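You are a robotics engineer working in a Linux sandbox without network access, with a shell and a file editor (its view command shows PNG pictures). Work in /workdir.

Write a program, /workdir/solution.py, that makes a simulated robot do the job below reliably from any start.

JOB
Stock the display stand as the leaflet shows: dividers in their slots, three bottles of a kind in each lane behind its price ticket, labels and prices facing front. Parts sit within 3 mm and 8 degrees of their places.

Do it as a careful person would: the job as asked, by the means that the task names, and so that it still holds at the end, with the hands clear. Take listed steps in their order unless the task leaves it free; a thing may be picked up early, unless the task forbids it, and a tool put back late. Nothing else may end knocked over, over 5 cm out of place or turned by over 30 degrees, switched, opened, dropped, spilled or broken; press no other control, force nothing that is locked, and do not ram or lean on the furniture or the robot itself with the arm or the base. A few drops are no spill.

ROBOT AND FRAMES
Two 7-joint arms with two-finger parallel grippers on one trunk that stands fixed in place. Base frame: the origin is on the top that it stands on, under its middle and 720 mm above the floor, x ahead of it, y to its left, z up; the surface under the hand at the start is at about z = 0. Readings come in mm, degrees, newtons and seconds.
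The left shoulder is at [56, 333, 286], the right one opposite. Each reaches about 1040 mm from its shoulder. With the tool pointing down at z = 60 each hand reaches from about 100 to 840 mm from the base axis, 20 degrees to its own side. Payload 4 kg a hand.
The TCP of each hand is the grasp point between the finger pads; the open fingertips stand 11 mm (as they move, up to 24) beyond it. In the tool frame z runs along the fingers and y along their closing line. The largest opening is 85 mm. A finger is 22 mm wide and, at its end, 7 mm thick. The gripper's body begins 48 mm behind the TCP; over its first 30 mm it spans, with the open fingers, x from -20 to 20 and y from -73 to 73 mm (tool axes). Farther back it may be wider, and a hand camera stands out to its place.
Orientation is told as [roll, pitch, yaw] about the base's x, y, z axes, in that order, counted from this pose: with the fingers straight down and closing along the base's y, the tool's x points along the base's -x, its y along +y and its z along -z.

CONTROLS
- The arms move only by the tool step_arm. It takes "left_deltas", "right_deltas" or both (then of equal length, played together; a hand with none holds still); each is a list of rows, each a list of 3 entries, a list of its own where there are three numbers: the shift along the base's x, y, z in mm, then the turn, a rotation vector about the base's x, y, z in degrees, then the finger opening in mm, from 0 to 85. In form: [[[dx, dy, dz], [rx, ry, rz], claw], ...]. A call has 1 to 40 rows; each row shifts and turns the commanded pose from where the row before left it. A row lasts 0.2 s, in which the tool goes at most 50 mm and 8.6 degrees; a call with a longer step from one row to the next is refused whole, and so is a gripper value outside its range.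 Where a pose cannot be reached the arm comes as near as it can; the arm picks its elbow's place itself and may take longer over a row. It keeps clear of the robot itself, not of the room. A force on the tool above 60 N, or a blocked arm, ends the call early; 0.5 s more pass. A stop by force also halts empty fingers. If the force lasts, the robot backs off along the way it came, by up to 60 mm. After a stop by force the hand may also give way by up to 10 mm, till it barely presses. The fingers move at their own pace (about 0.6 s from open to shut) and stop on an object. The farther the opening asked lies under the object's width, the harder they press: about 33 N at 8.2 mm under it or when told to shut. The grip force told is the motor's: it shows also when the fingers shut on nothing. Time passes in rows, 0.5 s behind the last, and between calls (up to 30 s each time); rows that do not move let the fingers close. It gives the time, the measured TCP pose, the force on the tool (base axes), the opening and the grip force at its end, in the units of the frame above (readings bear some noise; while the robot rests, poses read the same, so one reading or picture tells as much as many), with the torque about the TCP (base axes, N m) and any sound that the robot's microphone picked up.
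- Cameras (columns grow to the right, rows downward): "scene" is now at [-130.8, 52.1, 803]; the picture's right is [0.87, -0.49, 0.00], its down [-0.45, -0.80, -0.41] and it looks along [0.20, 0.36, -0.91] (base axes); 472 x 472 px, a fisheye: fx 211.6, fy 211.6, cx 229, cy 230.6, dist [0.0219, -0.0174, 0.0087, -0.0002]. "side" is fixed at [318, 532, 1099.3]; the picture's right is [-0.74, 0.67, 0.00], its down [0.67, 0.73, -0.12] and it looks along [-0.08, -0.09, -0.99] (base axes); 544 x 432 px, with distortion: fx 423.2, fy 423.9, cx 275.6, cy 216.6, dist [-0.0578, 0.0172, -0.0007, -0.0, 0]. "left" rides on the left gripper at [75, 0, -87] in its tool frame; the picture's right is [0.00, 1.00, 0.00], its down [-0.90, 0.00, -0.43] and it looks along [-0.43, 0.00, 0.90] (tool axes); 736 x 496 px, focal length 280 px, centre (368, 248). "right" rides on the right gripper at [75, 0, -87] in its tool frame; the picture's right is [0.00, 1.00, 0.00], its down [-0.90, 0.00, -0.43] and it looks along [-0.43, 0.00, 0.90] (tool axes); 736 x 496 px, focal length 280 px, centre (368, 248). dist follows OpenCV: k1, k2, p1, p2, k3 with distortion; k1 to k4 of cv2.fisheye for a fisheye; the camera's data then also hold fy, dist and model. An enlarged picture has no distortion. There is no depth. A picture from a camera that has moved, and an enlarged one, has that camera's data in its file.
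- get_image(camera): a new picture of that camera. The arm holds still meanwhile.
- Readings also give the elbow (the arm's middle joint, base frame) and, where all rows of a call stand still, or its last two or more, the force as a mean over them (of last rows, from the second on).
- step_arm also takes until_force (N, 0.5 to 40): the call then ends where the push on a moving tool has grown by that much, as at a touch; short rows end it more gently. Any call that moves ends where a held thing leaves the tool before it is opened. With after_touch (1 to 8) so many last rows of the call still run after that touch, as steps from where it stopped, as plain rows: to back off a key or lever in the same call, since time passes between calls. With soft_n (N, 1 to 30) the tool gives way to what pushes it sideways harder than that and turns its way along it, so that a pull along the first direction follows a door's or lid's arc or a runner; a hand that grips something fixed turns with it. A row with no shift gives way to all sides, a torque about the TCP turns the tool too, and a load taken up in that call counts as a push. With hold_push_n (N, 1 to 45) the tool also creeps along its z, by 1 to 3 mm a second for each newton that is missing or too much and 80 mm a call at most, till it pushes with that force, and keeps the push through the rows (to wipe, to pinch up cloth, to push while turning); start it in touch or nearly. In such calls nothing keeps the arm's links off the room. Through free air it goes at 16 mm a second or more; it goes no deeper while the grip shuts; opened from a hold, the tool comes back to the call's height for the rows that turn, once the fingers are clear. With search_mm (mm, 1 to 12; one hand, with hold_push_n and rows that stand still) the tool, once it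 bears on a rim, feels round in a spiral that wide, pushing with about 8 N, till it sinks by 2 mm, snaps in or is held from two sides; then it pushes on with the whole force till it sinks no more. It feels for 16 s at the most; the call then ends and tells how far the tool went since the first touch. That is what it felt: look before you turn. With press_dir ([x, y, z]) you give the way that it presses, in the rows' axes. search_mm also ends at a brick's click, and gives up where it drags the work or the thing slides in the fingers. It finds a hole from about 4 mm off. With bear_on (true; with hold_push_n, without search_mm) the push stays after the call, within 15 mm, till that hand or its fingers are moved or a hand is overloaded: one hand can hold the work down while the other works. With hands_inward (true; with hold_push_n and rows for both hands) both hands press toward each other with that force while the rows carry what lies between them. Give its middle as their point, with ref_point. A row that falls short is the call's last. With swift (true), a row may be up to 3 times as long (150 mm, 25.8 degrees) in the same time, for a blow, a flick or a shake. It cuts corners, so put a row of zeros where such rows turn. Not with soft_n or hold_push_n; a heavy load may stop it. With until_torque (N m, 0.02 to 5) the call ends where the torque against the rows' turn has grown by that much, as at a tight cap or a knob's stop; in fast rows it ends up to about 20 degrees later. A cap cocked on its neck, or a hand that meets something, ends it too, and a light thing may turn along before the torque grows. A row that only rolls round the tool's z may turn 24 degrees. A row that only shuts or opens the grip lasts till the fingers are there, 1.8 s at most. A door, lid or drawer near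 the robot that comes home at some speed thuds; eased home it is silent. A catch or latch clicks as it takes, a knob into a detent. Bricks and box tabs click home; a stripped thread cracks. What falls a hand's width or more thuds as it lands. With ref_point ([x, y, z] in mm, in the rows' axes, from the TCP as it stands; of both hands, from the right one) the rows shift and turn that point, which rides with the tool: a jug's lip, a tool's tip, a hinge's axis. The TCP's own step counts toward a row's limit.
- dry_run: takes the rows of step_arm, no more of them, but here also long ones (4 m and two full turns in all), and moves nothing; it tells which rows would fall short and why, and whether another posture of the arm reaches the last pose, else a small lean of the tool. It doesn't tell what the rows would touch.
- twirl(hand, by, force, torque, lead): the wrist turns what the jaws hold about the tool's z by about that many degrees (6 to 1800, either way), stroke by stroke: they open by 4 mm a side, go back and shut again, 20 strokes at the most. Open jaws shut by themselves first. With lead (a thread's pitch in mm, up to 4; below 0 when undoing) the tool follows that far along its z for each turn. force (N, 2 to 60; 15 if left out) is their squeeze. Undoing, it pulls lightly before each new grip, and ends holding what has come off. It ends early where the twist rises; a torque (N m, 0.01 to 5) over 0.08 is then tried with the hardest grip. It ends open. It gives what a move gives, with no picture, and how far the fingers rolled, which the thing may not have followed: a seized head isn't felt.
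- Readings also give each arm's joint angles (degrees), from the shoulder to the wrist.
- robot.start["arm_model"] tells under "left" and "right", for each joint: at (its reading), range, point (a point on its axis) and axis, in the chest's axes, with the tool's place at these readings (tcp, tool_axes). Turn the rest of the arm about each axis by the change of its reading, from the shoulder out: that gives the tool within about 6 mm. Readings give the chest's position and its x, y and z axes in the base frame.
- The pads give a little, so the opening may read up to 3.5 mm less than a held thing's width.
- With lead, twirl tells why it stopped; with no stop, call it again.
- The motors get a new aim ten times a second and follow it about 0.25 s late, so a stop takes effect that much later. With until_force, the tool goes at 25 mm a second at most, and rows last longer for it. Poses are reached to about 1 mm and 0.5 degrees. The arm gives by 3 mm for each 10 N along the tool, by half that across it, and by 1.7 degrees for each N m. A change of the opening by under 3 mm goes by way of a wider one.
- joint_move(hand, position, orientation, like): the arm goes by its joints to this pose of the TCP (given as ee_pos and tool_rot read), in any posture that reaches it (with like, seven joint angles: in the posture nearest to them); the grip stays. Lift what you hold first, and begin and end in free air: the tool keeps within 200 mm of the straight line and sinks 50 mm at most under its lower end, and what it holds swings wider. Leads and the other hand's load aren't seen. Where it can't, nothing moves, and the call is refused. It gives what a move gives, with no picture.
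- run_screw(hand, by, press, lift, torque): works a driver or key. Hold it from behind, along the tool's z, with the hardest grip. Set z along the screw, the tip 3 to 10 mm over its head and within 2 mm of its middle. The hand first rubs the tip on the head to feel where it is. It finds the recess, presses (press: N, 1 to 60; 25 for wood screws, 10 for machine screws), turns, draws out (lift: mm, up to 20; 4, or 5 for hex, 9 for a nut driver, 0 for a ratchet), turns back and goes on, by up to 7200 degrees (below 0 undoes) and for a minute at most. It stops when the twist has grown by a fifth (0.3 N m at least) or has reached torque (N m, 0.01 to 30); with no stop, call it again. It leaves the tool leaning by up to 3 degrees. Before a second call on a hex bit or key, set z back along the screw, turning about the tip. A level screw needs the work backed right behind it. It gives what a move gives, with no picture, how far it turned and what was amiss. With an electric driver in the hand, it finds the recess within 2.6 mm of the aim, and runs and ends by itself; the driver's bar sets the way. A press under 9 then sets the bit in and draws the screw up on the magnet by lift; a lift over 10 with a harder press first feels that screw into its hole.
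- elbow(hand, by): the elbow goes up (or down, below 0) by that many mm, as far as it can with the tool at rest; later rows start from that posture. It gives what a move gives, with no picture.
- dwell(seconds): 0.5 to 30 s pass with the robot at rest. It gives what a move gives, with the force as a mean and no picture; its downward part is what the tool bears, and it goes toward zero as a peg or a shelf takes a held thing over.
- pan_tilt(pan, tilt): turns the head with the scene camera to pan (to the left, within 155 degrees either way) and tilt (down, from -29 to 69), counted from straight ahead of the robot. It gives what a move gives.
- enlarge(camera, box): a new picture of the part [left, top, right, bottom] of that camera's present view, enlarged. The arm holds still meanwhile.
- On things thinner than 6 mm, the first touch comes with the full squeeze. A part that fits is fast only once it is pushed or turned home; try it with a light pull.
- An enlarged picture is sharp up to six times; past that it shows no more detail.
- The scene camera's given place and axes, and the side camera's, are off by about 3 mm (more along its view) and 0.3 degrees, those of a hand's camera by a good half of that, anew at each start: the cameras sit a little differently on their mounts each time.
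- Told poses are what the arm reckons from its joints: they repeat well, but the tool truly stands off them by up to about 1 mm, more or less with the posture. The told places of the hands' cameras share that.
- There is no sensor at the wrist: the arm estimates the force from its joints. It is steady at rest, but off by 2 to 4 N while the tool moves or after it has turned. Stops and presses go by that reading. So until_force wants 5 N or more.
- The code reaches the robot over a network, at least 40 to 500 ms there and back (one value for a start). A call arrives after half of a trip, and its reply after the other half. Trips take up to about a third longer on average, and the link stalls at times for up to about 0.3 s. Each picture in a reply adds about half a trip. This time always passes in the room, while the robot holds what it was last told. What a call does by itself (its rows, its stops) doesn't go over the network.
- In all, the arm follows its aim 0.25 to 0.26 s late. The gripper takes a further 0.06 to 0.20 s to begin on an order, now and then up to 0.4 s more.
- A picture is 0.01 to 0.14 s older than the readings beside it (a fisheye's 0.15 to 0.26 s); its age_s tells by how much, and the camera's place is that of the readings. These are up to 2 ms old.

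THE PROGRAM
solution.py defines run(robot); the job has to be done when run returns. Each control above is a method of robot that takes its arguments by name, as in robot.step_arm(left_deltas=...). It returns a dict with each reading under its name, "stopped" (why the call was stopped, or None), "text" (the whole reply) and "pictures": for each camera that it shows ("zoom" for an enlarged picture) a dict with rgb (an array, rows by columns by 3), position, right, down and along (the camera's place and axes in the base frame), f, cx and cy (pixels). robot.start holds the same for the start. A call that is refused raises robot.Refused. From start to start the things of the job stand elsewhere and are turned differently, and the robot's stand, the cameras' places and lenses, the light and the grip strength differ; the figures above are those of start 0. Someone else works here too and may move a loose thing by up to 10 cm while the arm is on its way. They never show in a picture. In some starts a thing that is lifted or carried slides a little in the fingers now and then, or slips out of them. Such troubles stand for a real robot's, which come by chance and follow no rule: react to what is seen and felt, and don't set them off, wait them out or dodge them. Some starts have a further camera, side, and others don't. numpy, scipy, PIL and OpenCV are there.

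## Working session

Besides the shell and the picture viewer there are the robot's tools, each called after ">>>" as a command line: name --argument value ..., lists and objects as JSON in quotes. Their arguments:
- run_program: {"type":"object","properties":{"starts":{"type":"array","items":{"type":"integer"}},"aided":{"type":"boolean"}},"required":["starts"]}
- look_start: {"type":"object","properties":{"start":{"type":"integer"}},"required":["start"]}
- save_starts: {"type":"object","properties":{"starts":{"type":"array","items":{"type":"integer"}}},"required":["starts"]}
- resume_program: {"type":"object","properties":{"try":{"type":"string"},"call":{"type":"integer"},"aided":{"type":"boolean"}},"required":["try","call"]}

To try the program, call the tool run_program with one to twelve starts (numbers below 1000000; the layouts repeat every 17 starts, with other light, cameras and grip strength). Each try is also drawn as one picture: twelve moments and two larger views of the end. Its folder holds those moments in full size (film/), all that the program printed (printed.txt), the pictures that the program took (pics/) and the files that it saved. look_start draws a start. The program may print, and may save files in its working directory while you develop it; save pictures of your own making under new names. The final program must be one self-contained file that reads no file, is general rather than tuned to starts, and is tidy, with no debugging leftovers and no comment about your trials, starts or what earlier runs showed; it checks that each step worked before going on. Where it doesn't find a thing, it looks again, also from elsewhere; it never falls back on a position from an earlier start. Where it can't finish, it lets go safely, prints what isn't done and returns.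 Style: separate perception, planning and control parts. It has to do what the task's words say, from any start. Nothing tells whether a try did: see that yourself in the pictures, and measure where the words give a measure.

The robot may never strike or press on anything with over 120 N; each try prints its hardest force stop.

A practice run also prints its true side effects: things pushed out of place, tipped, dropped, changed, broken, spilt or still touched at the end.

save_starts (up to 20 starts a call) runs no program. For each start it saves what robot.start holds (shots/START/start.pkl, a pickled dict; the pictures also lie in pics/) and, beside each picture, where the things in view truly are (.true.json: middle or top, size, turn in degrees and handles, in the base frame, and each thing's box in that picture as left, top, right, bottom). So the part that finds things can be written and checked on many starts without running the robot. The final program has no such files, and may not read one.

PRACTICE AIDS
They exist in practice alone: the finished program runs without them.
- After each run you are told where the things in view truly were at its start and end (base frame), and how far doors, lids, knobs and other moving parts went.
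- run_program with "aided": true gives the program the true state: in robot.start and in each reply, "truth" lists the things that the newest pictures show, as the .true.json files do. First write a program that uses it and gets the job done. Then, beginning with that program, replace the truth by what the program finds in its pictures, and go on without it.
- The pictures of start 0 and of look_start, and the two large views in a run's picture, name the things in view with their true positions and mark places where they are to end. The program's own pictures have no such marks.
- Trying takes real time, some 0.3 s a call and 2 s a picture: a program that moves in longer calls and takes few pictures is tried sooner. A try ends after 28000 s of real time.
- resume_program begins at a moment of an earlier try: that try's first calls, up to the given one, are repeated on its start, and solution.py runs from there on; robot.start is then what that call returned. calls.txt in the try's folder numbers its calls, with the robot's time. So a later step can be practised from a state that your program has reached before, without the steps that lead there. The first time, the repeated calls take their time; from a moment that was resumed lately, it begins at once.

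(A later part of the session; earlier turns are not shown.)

```bash
cd /workdir && cat src/40_control.py src/42_hands.py src/50_job.py
```

```text
# ======================================================================================
# Control: moving the arms, and the steps of handling a part
# ======================================================================================

class Setback(Exception):
    """A step did not work out; the job looks again and plans anew."""


class Arm:
    """One arm with its gripper and camera. All moves start from the measured pose."""

    def __init__(self, robot, side):
        self.robot, self.side = robot, side
        model = robot.start["arm_model"][side]
        self.reach = Reach(np.add(robot.start["chest position"], [*model["point"][0][:2], model["point"][1][2]]))
        self.outward = np.sign(self.reach.shoulder[1])
        self._bearing_sign = np.sign(model["axis"][0][2])
        self._spin_sign = np.sign(np.dot(model["axis"][6], model["tool_axes"][2]))
        self._read(robot.start)
        self.claw, self.load = WIDE_OPEN, None
        self.calibration = Calibration(np.eye(4), np.full(3, 200.0))
        self.lens = Lens(self.look())

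    def _read(self, reply):
        self.pose = shift(*reply[f"{self.side}_ee_pos"])
        self.pose[:3, :3] = Rotation.from_euler("xyz", reply[f"{self.side}_tool_rot"], degrees=True).as_matrix()
        self.pose = self.pose @ TOOL_DOWN
        joints = reply[f"{self.side}_joint angles"]
        self.twist, self.last_joint = abs(joints[2]), self._spin_sign * joints[6]
        self.opening = float(np.clip(reply[f"{self.side}_width"], 0, WIDE_OPEN))
        return reply

    def look(self, points=None):
        """A new picture, enlarged on some points if they are given."""
        if points is None:
            picture = self.robot.get_image(camera=self.side)["pictures"][self.side]
        else:
            box = self.lens.box(moved(inverse(self.pose), points))
            picture = self.robot.enlarge(camera=self.side, box=box)["pictures"]["zoom"]
        return View(picture, self.pose, self.opening, self.calibration)

    def _rows(self, legs, stride, twist=8.0):
        """Rows along legs, each a list of poses, with even steps inside each leg."""
        rows, here = [], self.pose
        for leg in legs:
            poses = [here, *leg]
            efforts = [max(gap(a, b) / stride, np.linalg.norm(turn_between(a, b)) / twist, 1e-6)
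                       for a, b in zip(poses, poses[1:])]
            progress = np.r_[0, np.cumsum(efforts)]
            for mark in np.linspace(0, progress[-1], int(np.ceil(progress[-1])) + 1)[1:]:
                i = min(np.searchsorted(progress, mark), len(efforts)) - 1
                share, (a, b) = (mark - progress[i]) / efforts[i], poses[i:i + 2]
                there = turn(share * turn_between(a, b)) @ a
                there[:3, 3] = a[:3, 3] + share * (b - a)[:3, 3]
                rows.append([(there - here)[:3, 3].round(3).tolist(), turn_between(here, there).round(3).tolist(), self.claw])
                here = there
        return rows

    def _step(self, rows, **limits):
        reply = self._read(self.robot.step_arm(**{f"{self.side}_deltas": rows}, **limits))
        if self.load and ("left the tool" in (reply["stopped"] or "") or not self.holds(self.load.grasp.width)):
            name, self.load = self.load.part.name, None
            raise Setback(f"the {name} slipped out of the {self.side} hand")
        return reply

    def holds(self, width):
        return max(width - 5, width / 2) < self.opening < width + 3

    def follow(self, *legs, stride=40.0, **limits):
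        """Moves along the legs; returns why it ended early, or None."""
        rows = self._rows(legs, stride)
        for first in range(0, len(rows), 40):
            reply = self._step(rows[first:first + 40], **limits)
            if reply["stopped"]:
                return reply["stopped"]
        goal = legs[-1][-1]
        return "out of reach" if gap(self.pose, goal) > 6 or np.linalg.norm(turn_between(self.pose, goal)) > 4 else None

    def move(self, *legs, **settings):
        trouble = self.follow(*legs, **settings)
        if trouble:
            raise Setback(f"the {self.side} arm stopped: {trouble}")

    def creep(self, goal, stride=5.0):
        """Goes slowly toward a goal till it is there or touches something; returns the mm that are left."""
        for _ in range(6):
            before = self.pose
            if not self.follow([goal], stride=stride, until_force=7) or min(gap(self.pose, before), gap(self.pose, goal)) < 1.5:
                break
        return gap(self.pose, goal)

    def feel_down(self):
        """Feels round for the slot on whose rim a held plate stands."""
        self._step(self._rows([[self.pose]], 1.0), hold_push_n=8, search_mm=3, press_dir=[0, 0, -1])

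    def can_follow(self, *legs):
        """Asks the robot, without moving, whether it could go along the legs."""
        rows = next(rows for rows in (self._rows(legs, 40.0 * k, 10.0 * k) for k in itertools.count(1)) if len(rows) <= 40)
        try:
            return "every row is in reach" in self.robot.dry_run(**{f"{self.side}_deltas": rows})["text"]
        except self.robot.Refused:
            return False

    def grip(self, claw):
        self.claw = float(claw)
        self.follow([self.pose])

    def reposture(self, station):
        """Goes by its joints to a station, with the elbow straight above the arm."""
        like = [self._bearing_sign * self.reach.bearing(station), 15, 0, 80, 0, 85, self._spin_sign * self.reach.spin(station)]
        orientation = Rotation.from_matrix((station @ TOOL_DOWN)[:3, :3]).as_euler("xyz", degrees=True)
        try:
            self._read(self.robot.joint_move(hand=self.side, position=station[:3, 3].tolist(),
                                             orientation=orientation.tolist(), like=[float(angle) for angle in like]))
        except self.robot.Refused:
            self.move(self.reach.swing(self.pose, station, self.last_joint))
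        if gap(self.pose, station) > 10:
            raise Setback(f"the {self.side} arm did not get to its station")


class Hands:
    """The steps that the two arms can take. One arm works while the other waits at its side."""

    RING_RADIUS, RING_HEIGHT = 420.0, 380.0

    def __init__(self, planner):
        self.planner, self.active = planner, None

    @property
    def scene(self):
        return self.planner.scene

    def travel(self, arm, goal, down=True):
        """Goes to a goal or to a pose straight above it; it feels its way wherever it sinks among things."""
        up, across, _ = self.planner.route(arm, goal, arm.load)
        trouble = arm.follow(up, across)
        if not trouble and down and gap(across[-1], goal) > 1 and arm.creep(goal) > 4:
            trouble = "something is in the way"
        if trouble:
            self.planner.shun(arm, goal)
            raise Setback(f"the {arm.side} arm stopped: {trouble}")

    def _swing_round(self, arm, bearing, spin):
        arm.claw = WIDE_OPEN if arm.pose[2, 3] > ABOVE_BOTTLES else arm.claw
        if arm.pose[2, 3] < self.RING_HEIGHT - 70:
            above = arm.reach.station(arm.reach.bearing(arm.pose), self.RING_RADIUS, self.RING_HEIGHT, np.clip(arm.last_joint, -150, 150))
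            trouble = arm.follow(*self.planner.route(arm, above, None)[:2])
            if arm.pose[2, 3] < 250:
                raise Setback(f"the {arm.side} arm cannot rise: {trouble}")
        arm.reposture(arm.reach.station(bearing, self.RING_RADIUS, self.RING_HEIGHT, spin))

    def park(self, arm):
        if abs(arm.reach.bearing(arm.pose) - 90 * arm.outward) > 5 or arm.pose[2, 3] < self.RING_HEIGHT - 10:
            self._swing_round(arm, 90 * arm.outward, np.clip(arm.last_joint, -90, 90))

    def face(self, arm, tool):
        """Brings an arm into a fresh posture near a pose, if it is far from it or has wound itself up."""
        bearing = arm.outward * np.clip(arm.outward * arm.reach.bearing(tool), -50, 90)
        if abs(bearing - arm.reach.bearing(arm.pose)) > 80 or arm.twist > 55:
            self._swing_round(arm, bearing, np.clip(arm.reach.spin(tool), -150, 150))

    def call(self, arm, tool):
        """Makes an arm the working one, about to go to a pose."""
        self.park(self.planner.other(arm))
        self.face(arm, tool)
        self.active = arm

    def look_from(self, arm, station):
        self.call(arm, station)
        arm.claw = WIDE_OPEN
        self.travel(arm, station)
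        return arm.look()

    def look_at(self, arm, shape, pose, lines, distance, near):
        """An enlarged view of a thing from one of some directions."""
        arm.claw = WIDE_OPEN
        for _ in range(8):
            for tool in self.planner.viewpoints(arm, moved(pose, shape.core), lines, distance, near)[:1]:
                if arm.can_follow(*self.planner.route(arm, tool, None)):
                    self.travel(arm, tool)
                    return arm.look(moved(pose, shape.corners))
                self.planner.shun(arm, tool)
        raise Setback(f"the {arm.side} arm finds no place to look from")

    def look_at_stand(self, arm, directions):
        """Views of the stand from (azimuth, tilt) directions, where azimuth 0 is its front."""
        stand = self.scene.stand
        over = arm.reach.station(heading(stand[:3, 3] - arm.reach.shoulder), self.RING_RADIUS, self.RING_HEIGHT, 0)
        self.call(arm, over)
        return [self.look_at(arm, STAND, stand, [towards(heading(-stand[:3, 1]) + azimuth, tilt)], 310,
                             over @ turn(Z * arm.last_joint)) for azimuth, tilt in directions]

    def examine(self, arm, part, near):
        """Measures a part and reads its label, from as many sides as that takes; returns the views."""
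        views, lines, others = [], self.planner.sight_lines(arm, part), self.planner.things(arm, part)
        while len(lines) and len(views) < 3:
            views.append(self.look_at(arm, part.shape, part.pose, lines, 270, near))
            if not measure(part, views, others, 10):
                raise Setback(f"the {part.name} is not where it was")
            if find_front(part, views, others) and (part.stands or len(views) > 1):
                break
            lines = lines[angle_between(lines, views[-1].eye - part.middle) > 35]
        return views

    def can_take(self, arm, part, grasp, goal):
        """Whether the robot confirms the way to a grasp and, if a goal is given, on to there."""
        tool = part.pose @ grasp.pose
        legs = [*self.planner.route(arm, tool @ shift(z=-HOVER), None), [tool]]
        arm.claw = grasp.opening + 6.0
        possible = arm.can_follow(*legs)
        if possible and goal is not None:
            start, tool = tool, goal @ grasp.pose
            possible = arm.can_follow(*legs, *self.planner.route(arm, tool, Load(part, grasp, inverse(grasp.pose)), start))
        if not possible:
            self.planner.shun(arm, tool)
        return possible

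    def take(self, arm, part, grasp, views):
        """Measures a part once more from right above it, and grips it."""
        others = self.planner.things(arm, part)
        room = clearance([part.pose @ grasp.pose], grasp.points, others + self.planner.body + [TABLE])[0]
        arm.claw = float(min(grasp.opening + 2 * np.clip(room - 4, 0, 7), WIDE_OPEN))
        self.travel(arm, part.pose @ grasp.pose @ shift(z=-HOVER))
        if not measure(part, [arm.look()] + ([] if part.is_bottle and part.stands else views), others, 6):
            raise Setback(f"the {part.name} is not where it was")
        tool = part.pose @ grasp.pose
        arm.move([tool @ shift(z=-30)])
        short = arm.creep(tool)
        if short < 3.5:
            arm.grip(0)
        if short >= 3.5 or not arm.holds(grasp.width):
            self.planner.shun(arm, tool)
            self._withdraw(arm, max(arm.opening + 6, grasp.opening))
            raise Setback(f"the {arm.side} hand did not get hold of the {part.name}")
        self.scene.parts.remove(part)
        origin = part.pose if part.stands and not self.scene.over_stand(part.middle) else None
        arm.load = Load(part, grasp, between_pads(inverse(arm.pose) @ tool) @ inverse(grasp.pose), origin)
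        arm.load.slip_check = SlipCheck(part, arm.load.pose, arm.look() if part.is_bottle else None)

    def lift(self, arm):
        arm.move([shift(z=25) @ arm.pose], stride=8)

    def _check_load(self, arm):
        """Brings the held part's pose in the hand up to date; returns a whole view."""
        load, view = arm.load, arm.look()
        if load.part.is_bottle:
            load.pose = load.slip_check.pose(view, self.scene.solids())
        elif load.grasp.final:
            corners = load.part.shape.corners
            near_end = moved(arm.pose @ load.pose, corners[corners[:, 0] * load.pose[0, 0] > 0])
            load.pose = load.slip_check.pose(arm.look(near_end), self.scene.solids())
        return view

    def _withdraw(self, arm, opening):
        arm.load = None
        arm.grip(min(opening, WIDE_OPEN))
        arm.follow([arm.pose @ shift(z=-HOVER)], stride=12)

    def _release(self, arm, pose):
        self.scene.parts.append(arm.load.part.at(pose))
        self._withdraw(arm, arm.load.grasp.opening)

    def insert(self, arm, pose):
        """Sets the held part into the stand, at a pose in the stand's frame."""
        load = arm.load
        entry = 13 if load.part.shape is TICKET else 22
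        lean_on_wall = 0.8 * (load.part.shape is DIVIDER)

        def aim(height, back=lean_on_wall):
            return self.scene.stand @ shift(0, back, height) @ pose @ inverse(load.pose)

        def check():
            view = self._check_load(arm)
            if not self.scene.measure_stand(view, load.part.at(arm.pose @ load.pose).solids):
                raise Setback("the stand is not where it was")

        self.travel(arm, aim(entry + 32), down=False)
        check()
        ways = np.array([aim(entry + 12, back) for back in (0, -2, 2, -4, 4)])
        above = ways[clearance(ways, load.points, self.scene.solids(), 4.5).argmax()]
        arm.move([raised(above, arm.pose[2, 3])])
        arm.creep(above)
        for allowance in (4.0, 4.0, 8.0) if load.part.is_bottle else (2.5, 2.5, entry / 2):
            check()
            arm.creep(aim(entry + 3))
            if arm.creep(aim(-0.7), stride=2) > allowance and not load.part.is_bottle:
                arm.feel_down()
            if arm.pose[2, 3] - aim(0)[2, 3] < allowance:
                return self._release(arm, self.scene.stand @ pose)
            arm.move([shift(z=12) @ arm.pose], stride=8)
        self.planner.shun(arm, aim(0))
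        raise Setback(f"the {load.part.name} does not go into its place")

    def set_down(self, arm, pose=None):
        """Stands the held part at a pose, or else on a bare spot of the table."""
        self._check_load(arm)
        pose = self.planner.resting_pose(arm) if pose is None else pose
        if pose is None:
            raise Setback(f"there is no spot for the {arm.load.part.name}")
        tool = pose @ inverse(arm.load.pose)
        self.travel(arm, shift(z=25) @ tool)
        arm.creep(shift(z=-2) @ tool, stride=2)
        self._release(arm, pose)

    def hand_over(self, giver, place):
        """Passes the held plate to the other hand, and returns that one's arm."""
        taker, part, meeting = self.planner.other(giver), giver.load.part, self.planner.handover(giver, place)
        if meeting is None:
            raise Setback(f"there is no way to pass the {part.name} on")
        grasp, pose = meeting
        self.travel(giver, pose @ inverse(giver.load.pose))
        part.pose = giver.pose @ giver.load.pose
        self.scene.parts.append(part)
        self._swing_round(taker, 20 * taker.outward, np.clip(taker.reach.spin(pose @ grasp.pose), -150, 150))
        views = self.examine(taker, part, pose @ grasp.pose)
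        giver.load.pose = inverse(giver.pose) @ part.pose
        if not self.can_take(taker, part, grasp, None):
            self.scene.parts.remove(part)
            self.park(taker)
            return giver
        self.take(taker, part, grasp, views)
        self._withdraw(giver, giver.load.grasp.opening)
        giver.follow([giver.pose @ shift(z=-HOVER)])
        self.travel(giver, giver.reach.station(20 * giver.outward, self.RING_RADIUS, self.RING_HEIGHT, np.clip(giver.last_joint, -150, 150)))
        self.park(giver)
        self.active = taker
        return taker


def between_pads(offset):
    """What is left of a part's offset from its grasp once the pads have centred it."""
    return shift(offset[0, 3], 0, offset[2, 3]) @ turn(Y * turn_between(np.eye(4), offset)[1])


# ======================================================================================
# The job
# ======================================================================================

class Job:
    """Works through the leaflet. After a setback it puts down what it holds, looks at everything again and goes on."""

    # (bearing toward the arm's own side, distance from its base, spin of the tool)
    STATIONS = ((40, 300, -120), (35, 480, 0), (40, 300, 0), (40, 300, 120),
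                (-40, 300, 120), (-40, 300, 0), (-35, 480, 0), (-40, 300, -120))
    FURTHER_STATIONS = ((-45, 520, -70), (-10, 560, -140), (0, 400, 60), (20, 560, 140), (70, 520, 70), (85, 350, -60))
    ALL_ROUND = ((-120, 16), (0, 16), (120, 16))
    FRONT_AND_SIDES = ((-115, 28), (0, 42), (115, 28))
    STAGE_ENDS = (4, 7, 10, 13, 16)
    MOST_SETBACKS = 10

    def __init__(self, robot):
        self.robot = robot
        self.arms = [Arm(robot, "left"), Arm(robot, "right")]
        self.planner = Planner(self.arms)
        self.hands = Hands(self.planner)
        self.calibrated = set()

    @property
    def scene(self):
        return self.planner.scene

    def run(self):
        for _ in range(self.MOST_SETBACKS):
            if self._try(self.free_hands, self.survey, self.stock):
                break
        self._try(self.free_hands)
        for arm in self.arms:
            self._try(functools.partial(self.hands.park, arm))
        self.report()

    def _try(self, *steps):
        try:
            for step in steps:
                step()
        except (Setback, self.robot.Refused) as trouble:
            print(f"Setback: {trouble}")
            return False
        return True

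    def free_hands(self):
        """Puts a held part back, or on the table; at worst it is lowered till it touches, and let go."""
        for arm in self.arms:
            if arm.load:
                self._try(functools.partial(self.hands.park, self.planner.other(arm)))
                self._try(functools.partial(self.hands.set_down, arm, arm.load.origin))
            if arm.load:
                arm.creep(shift(z=-arm.pose[2, 3]) @ arm.pose)
            if arm.claw == 0:
                self.hands._withdraw(arm, arm.opening + 12)

    def survey(self):
        """Finds the stand and all the parts, from further stations too if something is missing."""
        views = {arm: [] for arm in self.arms}
        for stations in (self.STATIONS, self.FURTHER_STATIONS):
            for arm in sorted(self.arms, key=lambda arm: arm is not self.hands.active):
                views[arm] += [self.hands.look_from(arm, arm.reach.station(bearing * arm.outward, radius, Hands.RING_HEIGHT, spin))
                               for bearing, radius, spin in stations]
            lacking = self._read_survey(views)
            if not lacking:
                return
        raise Setback(f"not found: {', '.join(lacking)}")

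    def _read_survey(self, views):
        """Brings the scene up to date from each arm's views; returns the names of what isn't found."""
        for arm in self.arms:
            if arm not in self.calibrated:
                arm.calibration.white = find_white(views[arm])
            for view in views[arm]:
                view.calibrate(arm.calibration)
        every_view = sum(views.values(), [])
        stocked = [place for place in self.scene.places if self.scene.occupant(place)] if self.scene else []
        stand = find_stand(every_view, self.scene and self.scene.stand, stocked)
        if stand is None:
            return ["the stand"]
        if self.scene is None:
            products = read_lanes(every_view, stand)
            if products is None:
                return ["the lanes' headers"]
            self.planner.scene = Scene(stand, products)
        self.scene.move_stand(stand)
        for arm in sorted(set(self.arms) - self.calibrated, key=lambda arm: arm is not self.hands.active):
            self._calibrate(arm, views[arm])
        if stocked:
            self.inspect()
        self.scene.survey(every_view)
        return sorted({place.name for place in self.scene.places if self.scene.missing(place)})

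    def _calibrate(self, arm, views):
        mount, disagreement = find_mount(self.hands.look_at_stand(arm, self.ALL_ROUND), self.scene.stand)
        if disagreement > 2.5:
            raise Setback(f"the {arm.side} camera's views of the stand disagree")
        arm.calibration.mount = mount
        self.calibrated.add(arm)
        for view in views:
            view.calibrate(arm.calibration)

    def inspect(self):
        return self.scene.inspect(self.hands.look_at_stand(self.hands.active, self.FRONT_AND_SIDES))

    def stock(self):
        """Takes the leaflet's steps in order; each is inspected, and put right, before the next."""
        places = self.scene.places
        for first, end in zip((0, *self.STAGE_ENDS), self.STAGE_ENDS):
            for slack in (2.0, 2.3, 2.6, 2.9):
                begun = any(self.scene.occupant(place) for place in places[end:])
                wrong = [place for index, place in enumerate(places[:end])
                         if not self.scene.is_filled(place, slack if index >= first and not begun else 2.9)]
                if not wrong:
                    break
                for place in wrong:
                    self.fill(place)
                if not self.inspect():
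                    raise Setback("the stand does not look as it should")

    def fill(self, place):
        for _ in range(4):
            if self.deliver(self.fetch(place), place):
                return
        raise Setback(f"no {place.name} could be brought to its place")

    def _choose(self, parts, place):
        """The best (arm, part, grasp) that the robot confirms to be in reach."""
        for _ in range(30):
            choice = self.planner.choose(parts, place, self.hands.active)
            if choice is None:
                break
            arm, part, grasp, pose = choice
            self.hands.call(arm, part.pose @ grasp.pose)
            if self.hands.can_take(arm, part, grasp, None if pose is None else self.scene.stand @ pose):
                return arm, part, grasp
        raise Setback(f"no {place.name} is in reach")

    def fetch(self, place):
        """Picks up a part that belongs in a place, or is in its way; returns the arm that holds it."""
        arm, part, grasp = self._choose(self.scene.candidates(place), place)
        for _ in range(3):
            expected = part.at(part.pose)
            views = self.hands.examine(arm, part, part.pose @ grasp.pose)
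            if np.linalg.norm(turn_between(part.pose, expected.pose)) < 12:
                break
            arm, part, grasp = self._choose([part], place)
        self.hands.take(arm, part, grasp, views)
        self.hands.lift(arm)
        return arm

    def deliver(self, arm, place):
        """Sets the held part into its place, and tells whether it did; a bottle may have to be regrasped first."""
        for _ in range(6):
            load = arm.load
            costs, poses = self.planner.placings(arm, load.part, place)
            index = grasps_of(load.part.shape).index(load.grasp)
            if costs[index] < np.inf:
                tool = self.scene.stand @ poses[index] @ inverse(load.pose)
                if arm.can_follow(*self.planner.route(arm, tool, load)):
                    self.hands.insert(arm, poses[index])
                    return True
                self.planner.shun(arm, tool)
            if load.part.is_bottle:
                self.hands.set_down(arm)
                return False
            arm = self.hands.hand_over(arm, place)
        raise Setback(f"the {place.name} cannot be brought to its place")

    def report(self):
        if self.scene is None:
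            print("Not done: the stand was not found.")
            return
        left = [place.name for place in self.scene.places if not self.scene.is_filled(place, 3.0)]
        print(f"Not done: {', '.join(left)}." if left else "The stand is stocked.")


def run(robot):
    Job(robot).run()
```

```bash
cd /workdir && cat dev_spy.py devlib.py lg.sh calls.py; ls; ls runs
```

```text
import pickle,builtins,time,sys,traceback
_LF=open('log.txt','w')
def print(*a): builtins.print(*a,file=_LF,flush=True)
CALLS=[]; SPY=[]
class Spy:
    def __init__(s,robot): s.r=robot; s.start=robot.start; s.Refused=robot.Refused; s.truth=robot.start.get('truth'); s.n=0; s.t=0; SPY.append(s)
    def __getattr__(s,k):
        def f(**kw):
            try: r=getattr(s.r,k)(**kw)
            except s.Refused as e: print('   ! refused',k,str(e)[:200]); raise
            if s.t>1500: raise SystemError('too long')
            s.n+=1; s.t=r.get('time_s',s.t)
            if r.get('truth') is not None: s.truth=r['truth']
            CALLS.append((k,kw,{a:b for a,b in r.items() if a!='pictures'}))
            if k in('step_arm','joint_move'):
                ex=[l for l in r['text'].split('\n') if l.split(':')[0] not in s.start and 'allow a turn' not in l and 'mean force' not in l]
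                if ex or r['stopped']: print('   !',s.n,[e[:130] for e in ex])
            if k=='joint_move': print('   jm',s.n,kw['hand'],r[kw['hand']+'_joint angles'])
            if k=='dry_run' and 'every row is in reach' not in r['text']: print('   dry',s.n,r['text'][:230].replace('\n',' '))
            return r
        return f
def true_parts(truth):
    out=[];stand=None
    for t in truth:
        pr=next((p for p in PRODUCTS if p.name in t['name']),None)
        T=upright(*t['centre'][:2],t['foot_top_z'][0],t['yaw'])
        if 'stand' in t['name']: stand=T
        elif 'divider' in t['name']: out.append(Part(DIVIDER,None,T@turn(Z*90)))
        elif 'ticket' in t['name']: out.append(Part(TICKET,None,T))
        elif pr: out.append(Part(pr.bottle,pr,T))
    return stand,out
LOG=[]
_look=Arm.look
def look(self,points=None):
    tag='/'.join(f.name for f in traceback.extract_stack()[:-1] if f.name in('survey','_calibrate','inspect','examine','take','insert','_check_load','set_down','hand_over'))
    sc=JOB[0].scene if JOB else None
    P=lambda p:(p.name,p.pose.copy())
    v=_look(self,points); LOG.append(dict(tag=tag,n=self.robot.n,side=self.side,tool=v.tool,opening=v.opening,mount=self.calibration.mount,white=self.calibration.white,truth=self.robot.truth,
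        stand=sc and sc.stand,parts=sc and [P(p) for p in sc.parts],load=self.load and (self.load.part.name,self.load.pose))); return v
Arm.look=look
JOB=[]; FITS=[]
def wrap(owner,name,before=None,after=None):
    g=globals(); f=g[name] if owner is None else getattr(owner,name)
    def w(*a,**k):
        b=before(*a,**k) if before else None
        r=f(*a,**k)
        if after: after(r,b,*a,**k)
        return r
    if owner is None: g[name]=w
    else: setattr(owner,name,w)
def terr(part):
    T=[t for t in SPY[0].truth or [] if part.name.split()[-1] in t['name']]
    if not T: return ''
    t=min(T,key=lambda t:np.linalg.norm(t['centre']-part.middle))
    return 'terr %s yaw %.0f tilt %.0f/%.0f'%((part.middle-t['centre']).round(1),wrapped(heading(part.pose[:3,0])-t['yaw'],90 if part.shape is DIVIDER else 360),part.tilt,t['tilt'])
def stamp(): return '[%d %.0fs cpu%.0f]'%(SPY[0].n,SPY[0].t,time.process_time())
def gname(g,shape): return 'g%d w%.0f lean%.0f'%(grasps_of(shape).index(g),g.width,angle_between(g.pose[:3,2],-Z))
def sc_state(sc): return ' '.join('%.1f/%.0f'%sc.occupant(p).miss(sc.on_stand(p)) if sc.occupant(p) else '-' for p in sc.places)
def true_state(sc):
    if not SPY[0].truth: return ''
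    S,P=true_parts(SPY[0].truth)
    if S is None: return ''
    return ' '.join('%.1f/%.0f'%m if m[0]<20 else '-' for m in (min([q.miss(p.at(S@p.pose)) for q in P if q.shape is p.shape]+[(99,0)]) for p in sc.places))
wrap(EdgeFit,'refine',None,lambda r,b,*a,**k:FITS.append((r.support,r.count,r.numbers)))
wrap(Job,'run',lambda s:JOB.append(s))
wrap(Job,'fill',lambda s,p:print('==',stamp(),p.name,s.scene.places.index(p)))
wrap(Job,'_read_survey',lambda *a:print('survey',stamp()),lambda r,b,s,v:print('surveyed',stamp(),r,*([] if not s.scene else ['\n      %s %s %s'%(p.name,p.middle.round(),terr(p)) for p in s.scene.parts if p.tilt>3])))
wrap(None,'find_mount',None,lambda r,b,*a:print('mount',moved(r[0],CAMERA)-CAMERA,turn_between(np.eye(4),r[0]),round(r[1],2)))
wrap(Hands,'can_take',None,lambda r,b,s,arm,part,g,goal:print('   can_take',r,arm.side,part.name,part.middle.round(),gname(g,part.shape),'direct' if goal is not None else 'regrasp','twist',arm.twist))
wrap(None,'find_end',None,lambda r,b,*a:print('   end %.1f'%r))
wrap(None,'measure',lambda p,*a:p.middle,lambda r,b,p,v,*a:any(f.name in('examine','take') or f.name=='inspect' and not r for f in traceback.extract_stack()) and print('   measure',r,p.name,len(v),(p.middle-b).round(1),'sup %.2f'%FITS[-1][0],terr(p)))
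wrap(None,'read_label',None,lambda r,b,*a:any(f.name in('examine','insert') for f in traceback.extract_stack()) and print('   label %.1f %.2f'%r))
wrap(None,'see_in_hand',None,lambda r,b,p,v,h:print('   in hand',FITS[-1][2].round(1),'sup %.2f'%FITS[-1][0],'w',v.opening,terr(p.at(v.tool@h))))
wrap(SlipCheck,'pose',None,lambda r,b,s,v,o:s.part.is_bottle and abs(r-s.held).max()>1e-6 and print('   SLID',(r-s.held)[:3,3],turn_between(s.held,r),terr(s.part.at(v.tool@r))))
wrap(Scene,'measure_stand',None,lambda r,b,*a:print('   stand',FITS[-1][2].round(1),'sup %.2f n%.0f'%FITS[-1][:2]))
wrap(Scene,'inspect',None,lambda r,b,s,v:print('INSPECT',stamp(),r,sc_state(s),'\n   true',true_state(s)))
wrap(Hands,'_release',lambda s,arm,pose:print('   release',stamp(),moved(inverse(pose),(arm.pose@arm.load.pose)[:3,3]),CALLS[-1][2].get(arm.side+'_contact_force')))
wrap(Planner,'handover',None,lambda r,b,s,g,p:print('   handover',stamp(),g.side,r and (gname(r[0],g.load.part.shape),r[1][:3,3].round())))
Job.MOST_SETBACKS=3
def run(robot):
    np.set_printoptions(suppress=True,precision=2,linewidth=200)
    try: Job(Spy(robot)).run(); print('END',stamp())
    except Exception: print(traceback.format_exc()); raise
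    finally: pickle.dump(LOG,open('log.pkl','wb')); pickle.dump(CALLS,open('calls.pkl','wb'))
import glob,pickle,json,sys,os,time
for _f in sorted(glob.glob('/workdir/src/*.py')): exec(compile(open(_f).read(),_f,'exec'))
def draw(view,items,sc=1,gain=1.0,col=(0,0,255),hand=False):
    im=np.clip(view.rgb[...,::-1]*gain,0,255).astype(np.uint8)
    im=cv2.resize(im,None,fx=sc,fy=sc,interpolation=cv2.INTER_CUBIC)
    pts=[]
    for shape,pose in items:
        e=shape.edges(moved(inverse(pose),view.eye)); p=moved(pose,e[:,:3]); pts.append(p[view.shows(p)])
    if hand: pts+=[s.edge_points(1)[0] for s in view.hand]
    for p in pts:
        for u in (view.project(p)+.5)*sc-.5:
            if abs(u).max()<5000: cv2.circle(im,tuple(np.round(u*16).astype(int).tolist()),10,col,-1,cv2.LINE_AA,4)
    return im
def sheet(ims,cols,name='v/a.png',sc=1):
    h=max(i.shape[0] for i in ims);w=max(i.shape[1] for i in ims)
    W=np.zeros((h*((len(ims)+cols-1)//cols),w*cols,3),np.uint8)
    for j,i in enumerate(ims): W[(j//cols)*h:(j//cols)*h+i.shape[0],(j%cols)*w:(j%cols)*w+i.shape[1]]=i
    if sc!=1: W=cv2.resize(W,None,fx=sc,fy=sc,interpolation=cv2.INTER_AREA)
    cv2.imwrite('/workdir/'+name,W)
np.set_printoptions(suppress=True,linewidth=200,precision=2)
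exec(open('/workdir/dev_spy.py').read().split('def true_parts')[1].split('LOG=[]')[0].join(['def true_parts','']))
def load(d,tags=None):
    L=pickle.load(open(d+'/log.pkl','rb')); F=sorted((f for f in glob.glob(d+'/pics/*.png') if '/000_' not in f),key=lambda f:int(os.path.basename(f).split('_')[0])); out=[]
    assert len(L)==len(F),(len(L),len(F))
    for l,f in zip(L,F):
        if tags and l['tag'] not in tags: continue
        p=json.load(open(f[:-4]+'.json')); p['rgb']=cv2.imread(f)[...,::-1]
        v=View(p,l['tool'],l['opening'],Calibration(l['mount'],l.get('white',np.full(3,200.)))); v.l=l; v.f=f; out.append(v)
    return out
def all_truth(V):
    P=[];S=None
    for v in V:
        s,ps=true_parts(v.l['truth']); S=s if s is not None else S
        P+=[p for p in ps if not any(gap(p.pose,q.pose)<10 for q in P)]
    for p,pr in zip(sorted([p for p in P if p.shape is TICKET],key=lambda p:p.pose[1,3]),(IRON,FISH_OIL,LUTEIN)): p.product=pr
    return S,P

def survey_views(d):
    V=load(d,['survey']); L=pickle.load(open(d+'/log.pkl','rb'))
    for side in('left','right'):
        vs=[v for v in V if v.l['side']==side]; w=find_white(vs)
        ms=[l['mount'] for l in L if l['side']==side]
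        for v in vs: v.calibrate(Calibration(ms[-1],w))
    return V
KINDS={p.name:p for p in leaflet_places(PRODUCTS)}
def scene_of(v):
    sc=Scene(v.l['stand'],PRODUCTS); sc.parts=[KINDS[n].at(p) for n,p in v.l['parts']]; return sc
def lazy(d):
    L=pickle.load(open(d+'/log.pkl','rb')); F=sorted((f for f in glob.glob(d+'/pics/*.png') if '/000_' not in f),key=lambda f:int(os.path.basename(f).split('_')[0]))
    for l,f in zip(L,F): l['f']=f
    return L[:len(F)]
def view_of(l):
    f=l['f']; p=json.load(open(f[:-4]+'.json')); p['rgb']=cv2.imread(f)[...,::-1]
    v=View(p,l['tool'],l['opening'],Calibration(l['mount'],l.get('white',np.full(3,200.)))); v.l=l; v.f=f; return v

def surveys(d):
    """(views, scene before) for each survey of a run, calibrated"""
    L=lazy(d); out=[]
    for k,g in itertools.groupby(L,key=lambda l:l['tag']):
        if k!='survey': continue
        g=list(g); V=[view_of(l) for l in g[:16]]
        for s in('left','right'):
            vs=[v for v in V if v.l['side']==s]; ms=[l['mount'] for l in L if l['side']==s]
            if vs:
                w=find_white(vs)
                for v in vs: v.calibrate(Calibration(ms[-1],w if g[0].get('stand') is None else v.l['white']))
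        yield V
#!/bin/bash
# lg.sh run place_index [occurrence]
awk -v k=$2 -v n=${3:-1} '/^== /{on=0; if($NF==k){c++; if(c==n) on=1}} on' runs/$1/log.txt | grep -v "^   jm" | sed -E 's/the force on the tool changed by as much as was asked.*/touch/; s/ +/ /g' | cut -c1-${W:-170}
import pickle,sys,numpy as np
np.set_printoptions(suppress=True,precision=1,linewidth=200)
C=pickle.load(open('runs/%s/calls.pkl'%sys.argv[1],'rb'))
for n in range(int(sys.argv[2]),int(sys.argv[3])+1):
    k,kw,r=C[n-1]
    if k!='step_arm': continue
    s='left' if 'left_deltas' in kw else 'right'; rows=kw[s+'_deltas']
    print(n,'%.1f'%r['time_s'],s,len(rows),np.sum([x[0] for x in rows],0),'claw',rows[-1][2],'->',np.array(r[s+'_ee_pos']),np.array(r[s+'_tool_rot']),'F',np.array(r[s+'_contact_force']),'T',r[s+'_torque'],'w',r[s+'_width'],(r['stopped'] or '')[11:18])
__pycache__
bottles.pkl
build.sh
calls.py
dev_a.py
dev_arm0.py
dev_job0.py
dev_reach.py
dev_rel.py
dev_spy.py
devlib.py
e1.py
ed.py
labels.pkl
lg.sh
lib0.py
mont.py
o1.txt
o2.txt
old
pics
placed.pkl
runs
shots
solution.py
src
start0
summ.py
t1.py
t10.py
t11.py
t12.py
t13.py
t14.py
t15.py
t16.py
t17.py
t18.py
t19.py
t2.py
t20.py
t21.py
t22.py
t23.py
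t24.py
t25.py
t26.py
t27.py
t28.py
t3.py
t4.py
t5.py
t6.py
t7.py
t8.py
t9.py
v
002_start0
003_start0
004_start9
005_start10
005_start3
006_start9
007_start0
007_start1
007_start2
007_start3
007_start4
007_start5
007_start6
007_start7
008_start0
008_start4
009_start0
009_start1
009_start16
009_start4
010_start0
010_start1
010_start13
010_start4
010_start7
010_start9
011_start0
011_start1
011_start13
011_start4
011_start7
011_start9
012_start1
```

View /workdir/start0/pics/000_side.png

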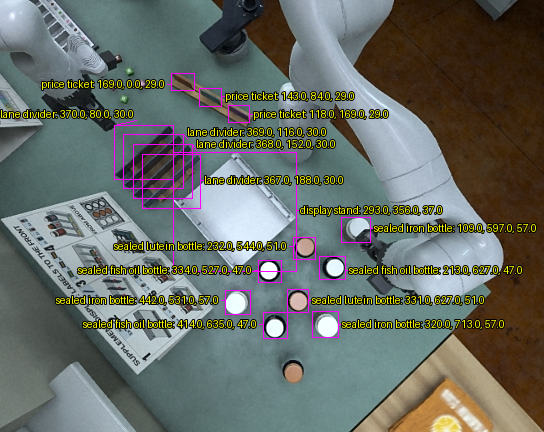

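```bash
cd /workdir && for f in t16 t17 t19 t20 t22 t23 t24 t27 t28; do echo "#### $f"; cat $f.py; done; ls runs/011_start0 runs/011_start0/film
```

```text
#### t16
exec(open('devlib.py').read())
for d in sys.argv[1:]:
    t0=time.time()
    V=survey_views(d); S,P=all_truth(V)
    st=find_stand(V); print(d,len(V),'stand',None if st is None else ((st-S)[:3,3],turn_between(S,st)),time.time()-t0)
    pr=read_lanes(V,st); print([p.name for p in pr])
    sc=Scene(st,pr); sc.survey(V)
    print('missing',sorted({p.name for p in sc.places if sc.missing(p)}),time.time()-t0)
    print(' '.join('%s %.1f/%.0f'%(p.name[:3],*min([p.miss(q) for q in P if q.shape is p.shape])) for p in sc.parts))
#### t17
exec(open('devlib.py').read())
for d in sys.argv[1:]:
    L=lazy(d); I=[l for l in L if l['tag'].endswith('inspect')]
    print(d,len(I))
    for k in range(0,len(I)-2,3):
        V=[view_of(l) for l in I[k:k+3]]; sc=scene_of(V[0]); t0=time.time()
        r=sc.inspect(V)
        S,P=true_parts(V[-1].l['truth'])
        print(I[k]['n'],r,' '.join('%.1f/%.0f'%sc.occupant(p).miss(sc.on_stand(p)) if sc.occupant(p) else '-' for p in sc.places[:8]),'| true',
         ' '.join('%.1f/%.0f'%m if m[0]<20 else '-' for m in (min([q.miss(p.at(S@p.pose)) for q in P if q.shape is p.shape]+[(99,0)]) for p in sc.places[:8])),'%.1fs'%(time.time()-t0))
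        if k>12: break
#### t19
exec(open('devlib.py').read())
for d in sorted(glob.glob('runs/011_start*'))+sorted(glob.glob('runs/009_start*')):
    L=lazy(d); first=None
    for i,l in enumerate(L):
        if not l['load']: first=None; continue
        name=l['load'][0]; part=KINDS[name].at(l['tool']@l['load'][1])
        T=[t for t in l['truth'] if name.split()[-1] in t['name']]
        if not T: continue
        t=min(T,key=lambda t:np.linalg.norm(t['centre']-part.middle))
        if np.linalg.norm(t['centre']-part.middle)>30: continue
        if first is None: first=l['load'][1]
        p0=KINDS[name].at(l['tool']@first)
        e=moved(inverse(l['tool']),t['centre'])-moved(inverse(l['tool']),p0.middle)
        dy=wrapped(t['yaw']-heading(p0.pose[:3,0]),90 if name=='divider' else 360)
        if np.linalg.norm(e)>2.5 or abs(dy)>3 or abs(t['tilt']-p0.tilt)>2: print(d[5:],l['n'],l['tag'],name,e.round(1),'yaw %.0f tilt %.0f/%.0f'%(dy,p0.tilt,t['tilt']),l['opening'])
print(t)
#### t20
exec(open('devlib.py').read())
ims=[]
for d in sorted(glob.glob('runs/011_start*')):
    L=lazy(d); seen=False
    for l in L:
        if not l['load']: seen=False
        elif 'ticket' in l['load'][0] and 'zoom' in l['f'] and 'insert' in l['tag'] and not seen:
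            seen=True; v=view_of(l); part=KINDS[l['load'][0]]; held=l['load'][1]
            now=see_in_hand(part,v,held); p=part.at(v.tool@now); e=find_end(p,v)
            side=np.sign(v.tool[:3,0]@p.pose[:3,0]); c=moved(p.pose,[side*30,0,42]); ray=moved(inverse(p.pose),c)-moved(inverse(p.pose),v.eye)
            im=np.clip(v.rgb[...,::-1]*1.2,0,255).astype(np.uint8).copy()
            for q,col in ((c,(0,0,255)),(moved(p.pose,[side*30+e,0,42]),(0,255,0)),(moved(p.pose,[side*30,0,0]),(255,0,0))):
                u=v.project(q).astype(int); cv2.line(im,(u[0]+15,u[1]),(u[0]+40,u[1]),col,1)
            u=int(v.project(c)[0]); im=im[:,max(0,u-45):u+45]
            cv2.putText(im,'%s'%d[14:],(2,15),0,.5,(0,255,255)); ims.append(im)
            print(d,l['n'],part.name,'end %.1f slope %.2f'%(e*side,side*ray[0]/ray[2]))
sheet(ims,15)
#### t22
exec(open('devlib.py').read())
import re
R=[]
for d in sys.argv[1:]:
    L=lazy(d); I=[l for l in L if l['tag'].endswith('inspect')]; C=pickle.load(open(d+'/calls.pkl','rb'))
    rel=[]
    for line in open(d+'/log.txt'):
        if line.startswith('=='): k=int(line.split()[-1])
        m=re.match(r'   release \[(\d+) .*?\] \[(.*?)\] \[(.*)\]',line)
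        if m and k>=7: rel.append((int(m[1]),k,np.array(m[2].split(),float),m[3]))
    for j in range(0,len(I)-2,3):
        new=[r for r in rel if r[0]<I[j]['n']]; rel=rel[len(new):]
        if not new: continue
        V=[view_of(l) for l in I[j:j+3]]; sc=scene_of(V[0]); sc.inspect(V)
        for n,k,off,F in new:
            p=sc.occupant(sc.places[k])
            if not p: continue
            l=[l for l in L if l['n']<n][-1]; v=view_of(l); part=KINDS[l['load'][0]]
            l0=[l for l in L if l['n']<n and l['tag']=='take'][-1]; held=l0['load'][1]
            r=C[n-1][2]; s=l['side']; P=shift(*r[s+'_ee_pos']); P[:3,:3]=Rotation.from_euler('xyz',r[s+'_tool_rot'],degrees=True).as_matrix(); P=P@TOOL_DOWN
            st=[l for l in L if l['n']>n][0]['stand']
            bel=moved(inverse(st),part.at(P@held).middle)-sc.places[k].middle
            e=moved(inverse(sc.stand),p.middle)-sc.places[k].middle
            Rt=(inverse(P)@st)[:3,:3]
            print(d[14:],k,s[0],'believed',bel.round(1),'seen',e.round(1),'diff(tool)',(Rt@(e-bel)).round(1),'F',F,'toolx',(Rt[0]).round(1)[:2]); R.append(np.r_[bel,e,Rt@(e-bel)])
R=np.array(R); R=R[abs(R[:,:3]).max(1)<2]; print(R.mean(0),R.std(0))
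#### t23
exec(open('devlib.py').read())
import re
R=[]
for d in sys.argv[1:]:
    L=lazy(d); I=[l for l in L if l['tag'].endswith('inspect')]; C=pickle.load(open(d+'/calls.pkl','rb'))
    rel=[]
    for line in open(d+'/log.txt'):
        if line.startswith('=='): k=int(line.split()[-1])
        m=re.match(r'   release \[(\d+) .*?\] \[(.*?)\] \[(.*)\]',line)
        if m and k>=7: rel.append((int(m[1]),k))
    for j in range(0,len(I)-2,3):
        new=[r for r in rel if r[0]<I[j]['n']]; rel=rel[len(new):]
        if not new: continue
        V=[view_of(l) for l in I[j:j+3]]; sc=scene_of(V[0]); sc.inspect(V)
        for n,k in new:
            p=sc.occupant(sc.places[k])
            if not p: continue
            ls=[l for l in L if l['n']<n][-2:]; l=ls[-1]; part=KINDS[l['load'][0]]
            l0=[l for l in L if l['n']<n and l['tag']=='take'][-1]; held=l0['load'][1]
            r=C[n-1][2]; s=l['side']; P=shift(*r[s+'_ee_pos']); P[:3,:3]=Rotation.from_euler('xyz',r[s+'_tool_rot'],degrees=True).as_matrix(); P=P@TOOL_DOWN
            st=[l for l in L if l['n']>n][0]['stand']
            bel=moved(inverse(st),part.at(P@held).middle)-sc.places[k].middle
            e=moved(inverse(sc.stand),p.middle)-sc.places[k].middle
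            if abs(bel).max()<2: R.append(dict(d=d,k=k,ls=ls,l0=l0,held=held,diff=(inverse(P)@st)[:3,:3]@(e-bel),n=n,e=e))
pickle.dump(R,open('placed.pkl','wb'))
#### t24
exec(open('devlib.py').read())
R=pickle.load(open('placed.pkl','rb')); O=[]
for r in R:
    out=[]
    for l in r['ls']:
        v=view_of(l); part=KINDS[l['load'][0]]; pads=shift(z=fingertip(v.opening)-8)
        f=EdgeFit(part.shape,[v],lambda n:[v.tool@pads@nudge(n)@inverse(pads)@r['held']],(1,1,5,.1,.1,.01)).search(16,4000).refine()
        out.append(np.r_[f.numbers[:3],f.support])
    O.append(np.r_[r['diff'],out[0],out[1]]); print(r['d'][14:],r['k'],l['side'][0],r['diff'].round(1),out[0].round(1),out[1].round(1))
O=np.array(O); print(O.std(0)); print((O[:,:3]-O[:,3:6]).std(0),(O[:,:3]-O[:,7:10]).std(0),(O[:,:3]-(O[:,7:10]+O[:,3:6])/2).std(0))
#### t27
exec(open('devlib.py').read())
# collect label cases: (tag, files/log entries, part name, pose(true yaw), other parts)
cases=[]
for d in sorted(glob.glob('runs/011_start*')):
    if 'start9' in d: continue
    L=lazy(d)
    for k,g in itertools.groupby(L,key=lambda l:l['tag']):
        g=list(g)
        if not(k.endswith('inspect') or k=='examine'): continue
        V=[view_of(l) for l in g[:3]]; sc=scene_of(V[0]); S,P=all_truth(V[::-1])
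        if k=='examine':
            ax=unit(V[0].pose[:3,:3]@np.r_[(V[0].size/2-V[0].centre)/V[0].focal,1]); ps=[min(sc.parts,key=lambda p:angle_between(p.middle-V[0].eye,ax))]; mot=[np.eye(4)]*len(V)
        else:
            fits=[sc._fit_stand(v) for v in V]; mot=[sc.stand@inverse(f.pose) for f in fits]; V=[v.carried(m) for v,m in zip(V,mot)]; ps=[sc.occupant(p) for p in sc.places if sc.occupant(p)]
        for p in ps:
            if not p.is_bottle: continue
            q=min(P,key=lambda q:gap(q.pose,p.pose))
            if gap(q.pose,p.pose)>8 or not measure(p,V,sc.solids(p),10): continue
            cases.append(dict(k=k,d=d,g=g[:3],mot=mot,name=p.name,pose=upright(*p.pose[:3,3],heading(q.pose[:3,0])),stand=sc.stand,others=[(o.name,o.pose) for o in sc.parts if o is not p]))
pickle.dump(cases,open('labels.pkl','wb')); print(len(cases))
#### t28
exec(open('devlib.py').read())
src=open('src/22_label.py').read()
exec(src.replace('    return angle, max','    global X_; X_=(here,rival,INFO,best)\n    return angle, max').replace('    for view in views:','    INFO=[]\n    for view in views:').replace('        evidence -=','        INFO.append((seen.sum(),likeness))\n        evidence -='))
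rows=[]
for c in pickle.load(open('labels.pkl','rb')):
    V=[view_of(l).carried(m) for l,m in zip(c['g'],c['mot'])]; p=KINDS[c['name']].at(c['pose']); o=STAND.at(c['stand'])+[s for n,q in c['others'] for s in KINDS[n].at(q).solids]
    a,cl=read_label(p,V,o); h,r,I,b=X_
    rows.append((h-r,'%s %s %s %s err %.0f cl %.2f here %.0f rival %.0f'%(c['d'][14:],c['g'][0]['n'],c['k'][-7:],c['name'][:4],a,cl,h,r)+' '+' '.join('%d:%.2f'%(n,l[b]) for n,l in I),a,cl,h))
rows.sort()
for r in rows:
    if abs(r[2])>3.5: print(r[1])
good=np.array([(r[0],r[3],r[4]) for r in rows if abs(r[2])<=3.5]); print(len(good),np.percentile(good,[2,10,25,50,75],axis=0))
print([round(r[0]) for r in rows if 'examine' in r[1] and abs(r[2])<4][:30])
runs/011_start0:
calls.pkl
calls.txt
film
film.png
log.pkl
log.txt
pics
printed.txt
solution.py

runs/011_start0/film:
00_0s.png
01_48s.png
02_87s.png
03_154s.png
04_217s.png
05_313s.png
06_437s.png
07_625s.png
08_854s.png
09_998s.png
10_1172s.png
11_1316s.png
```

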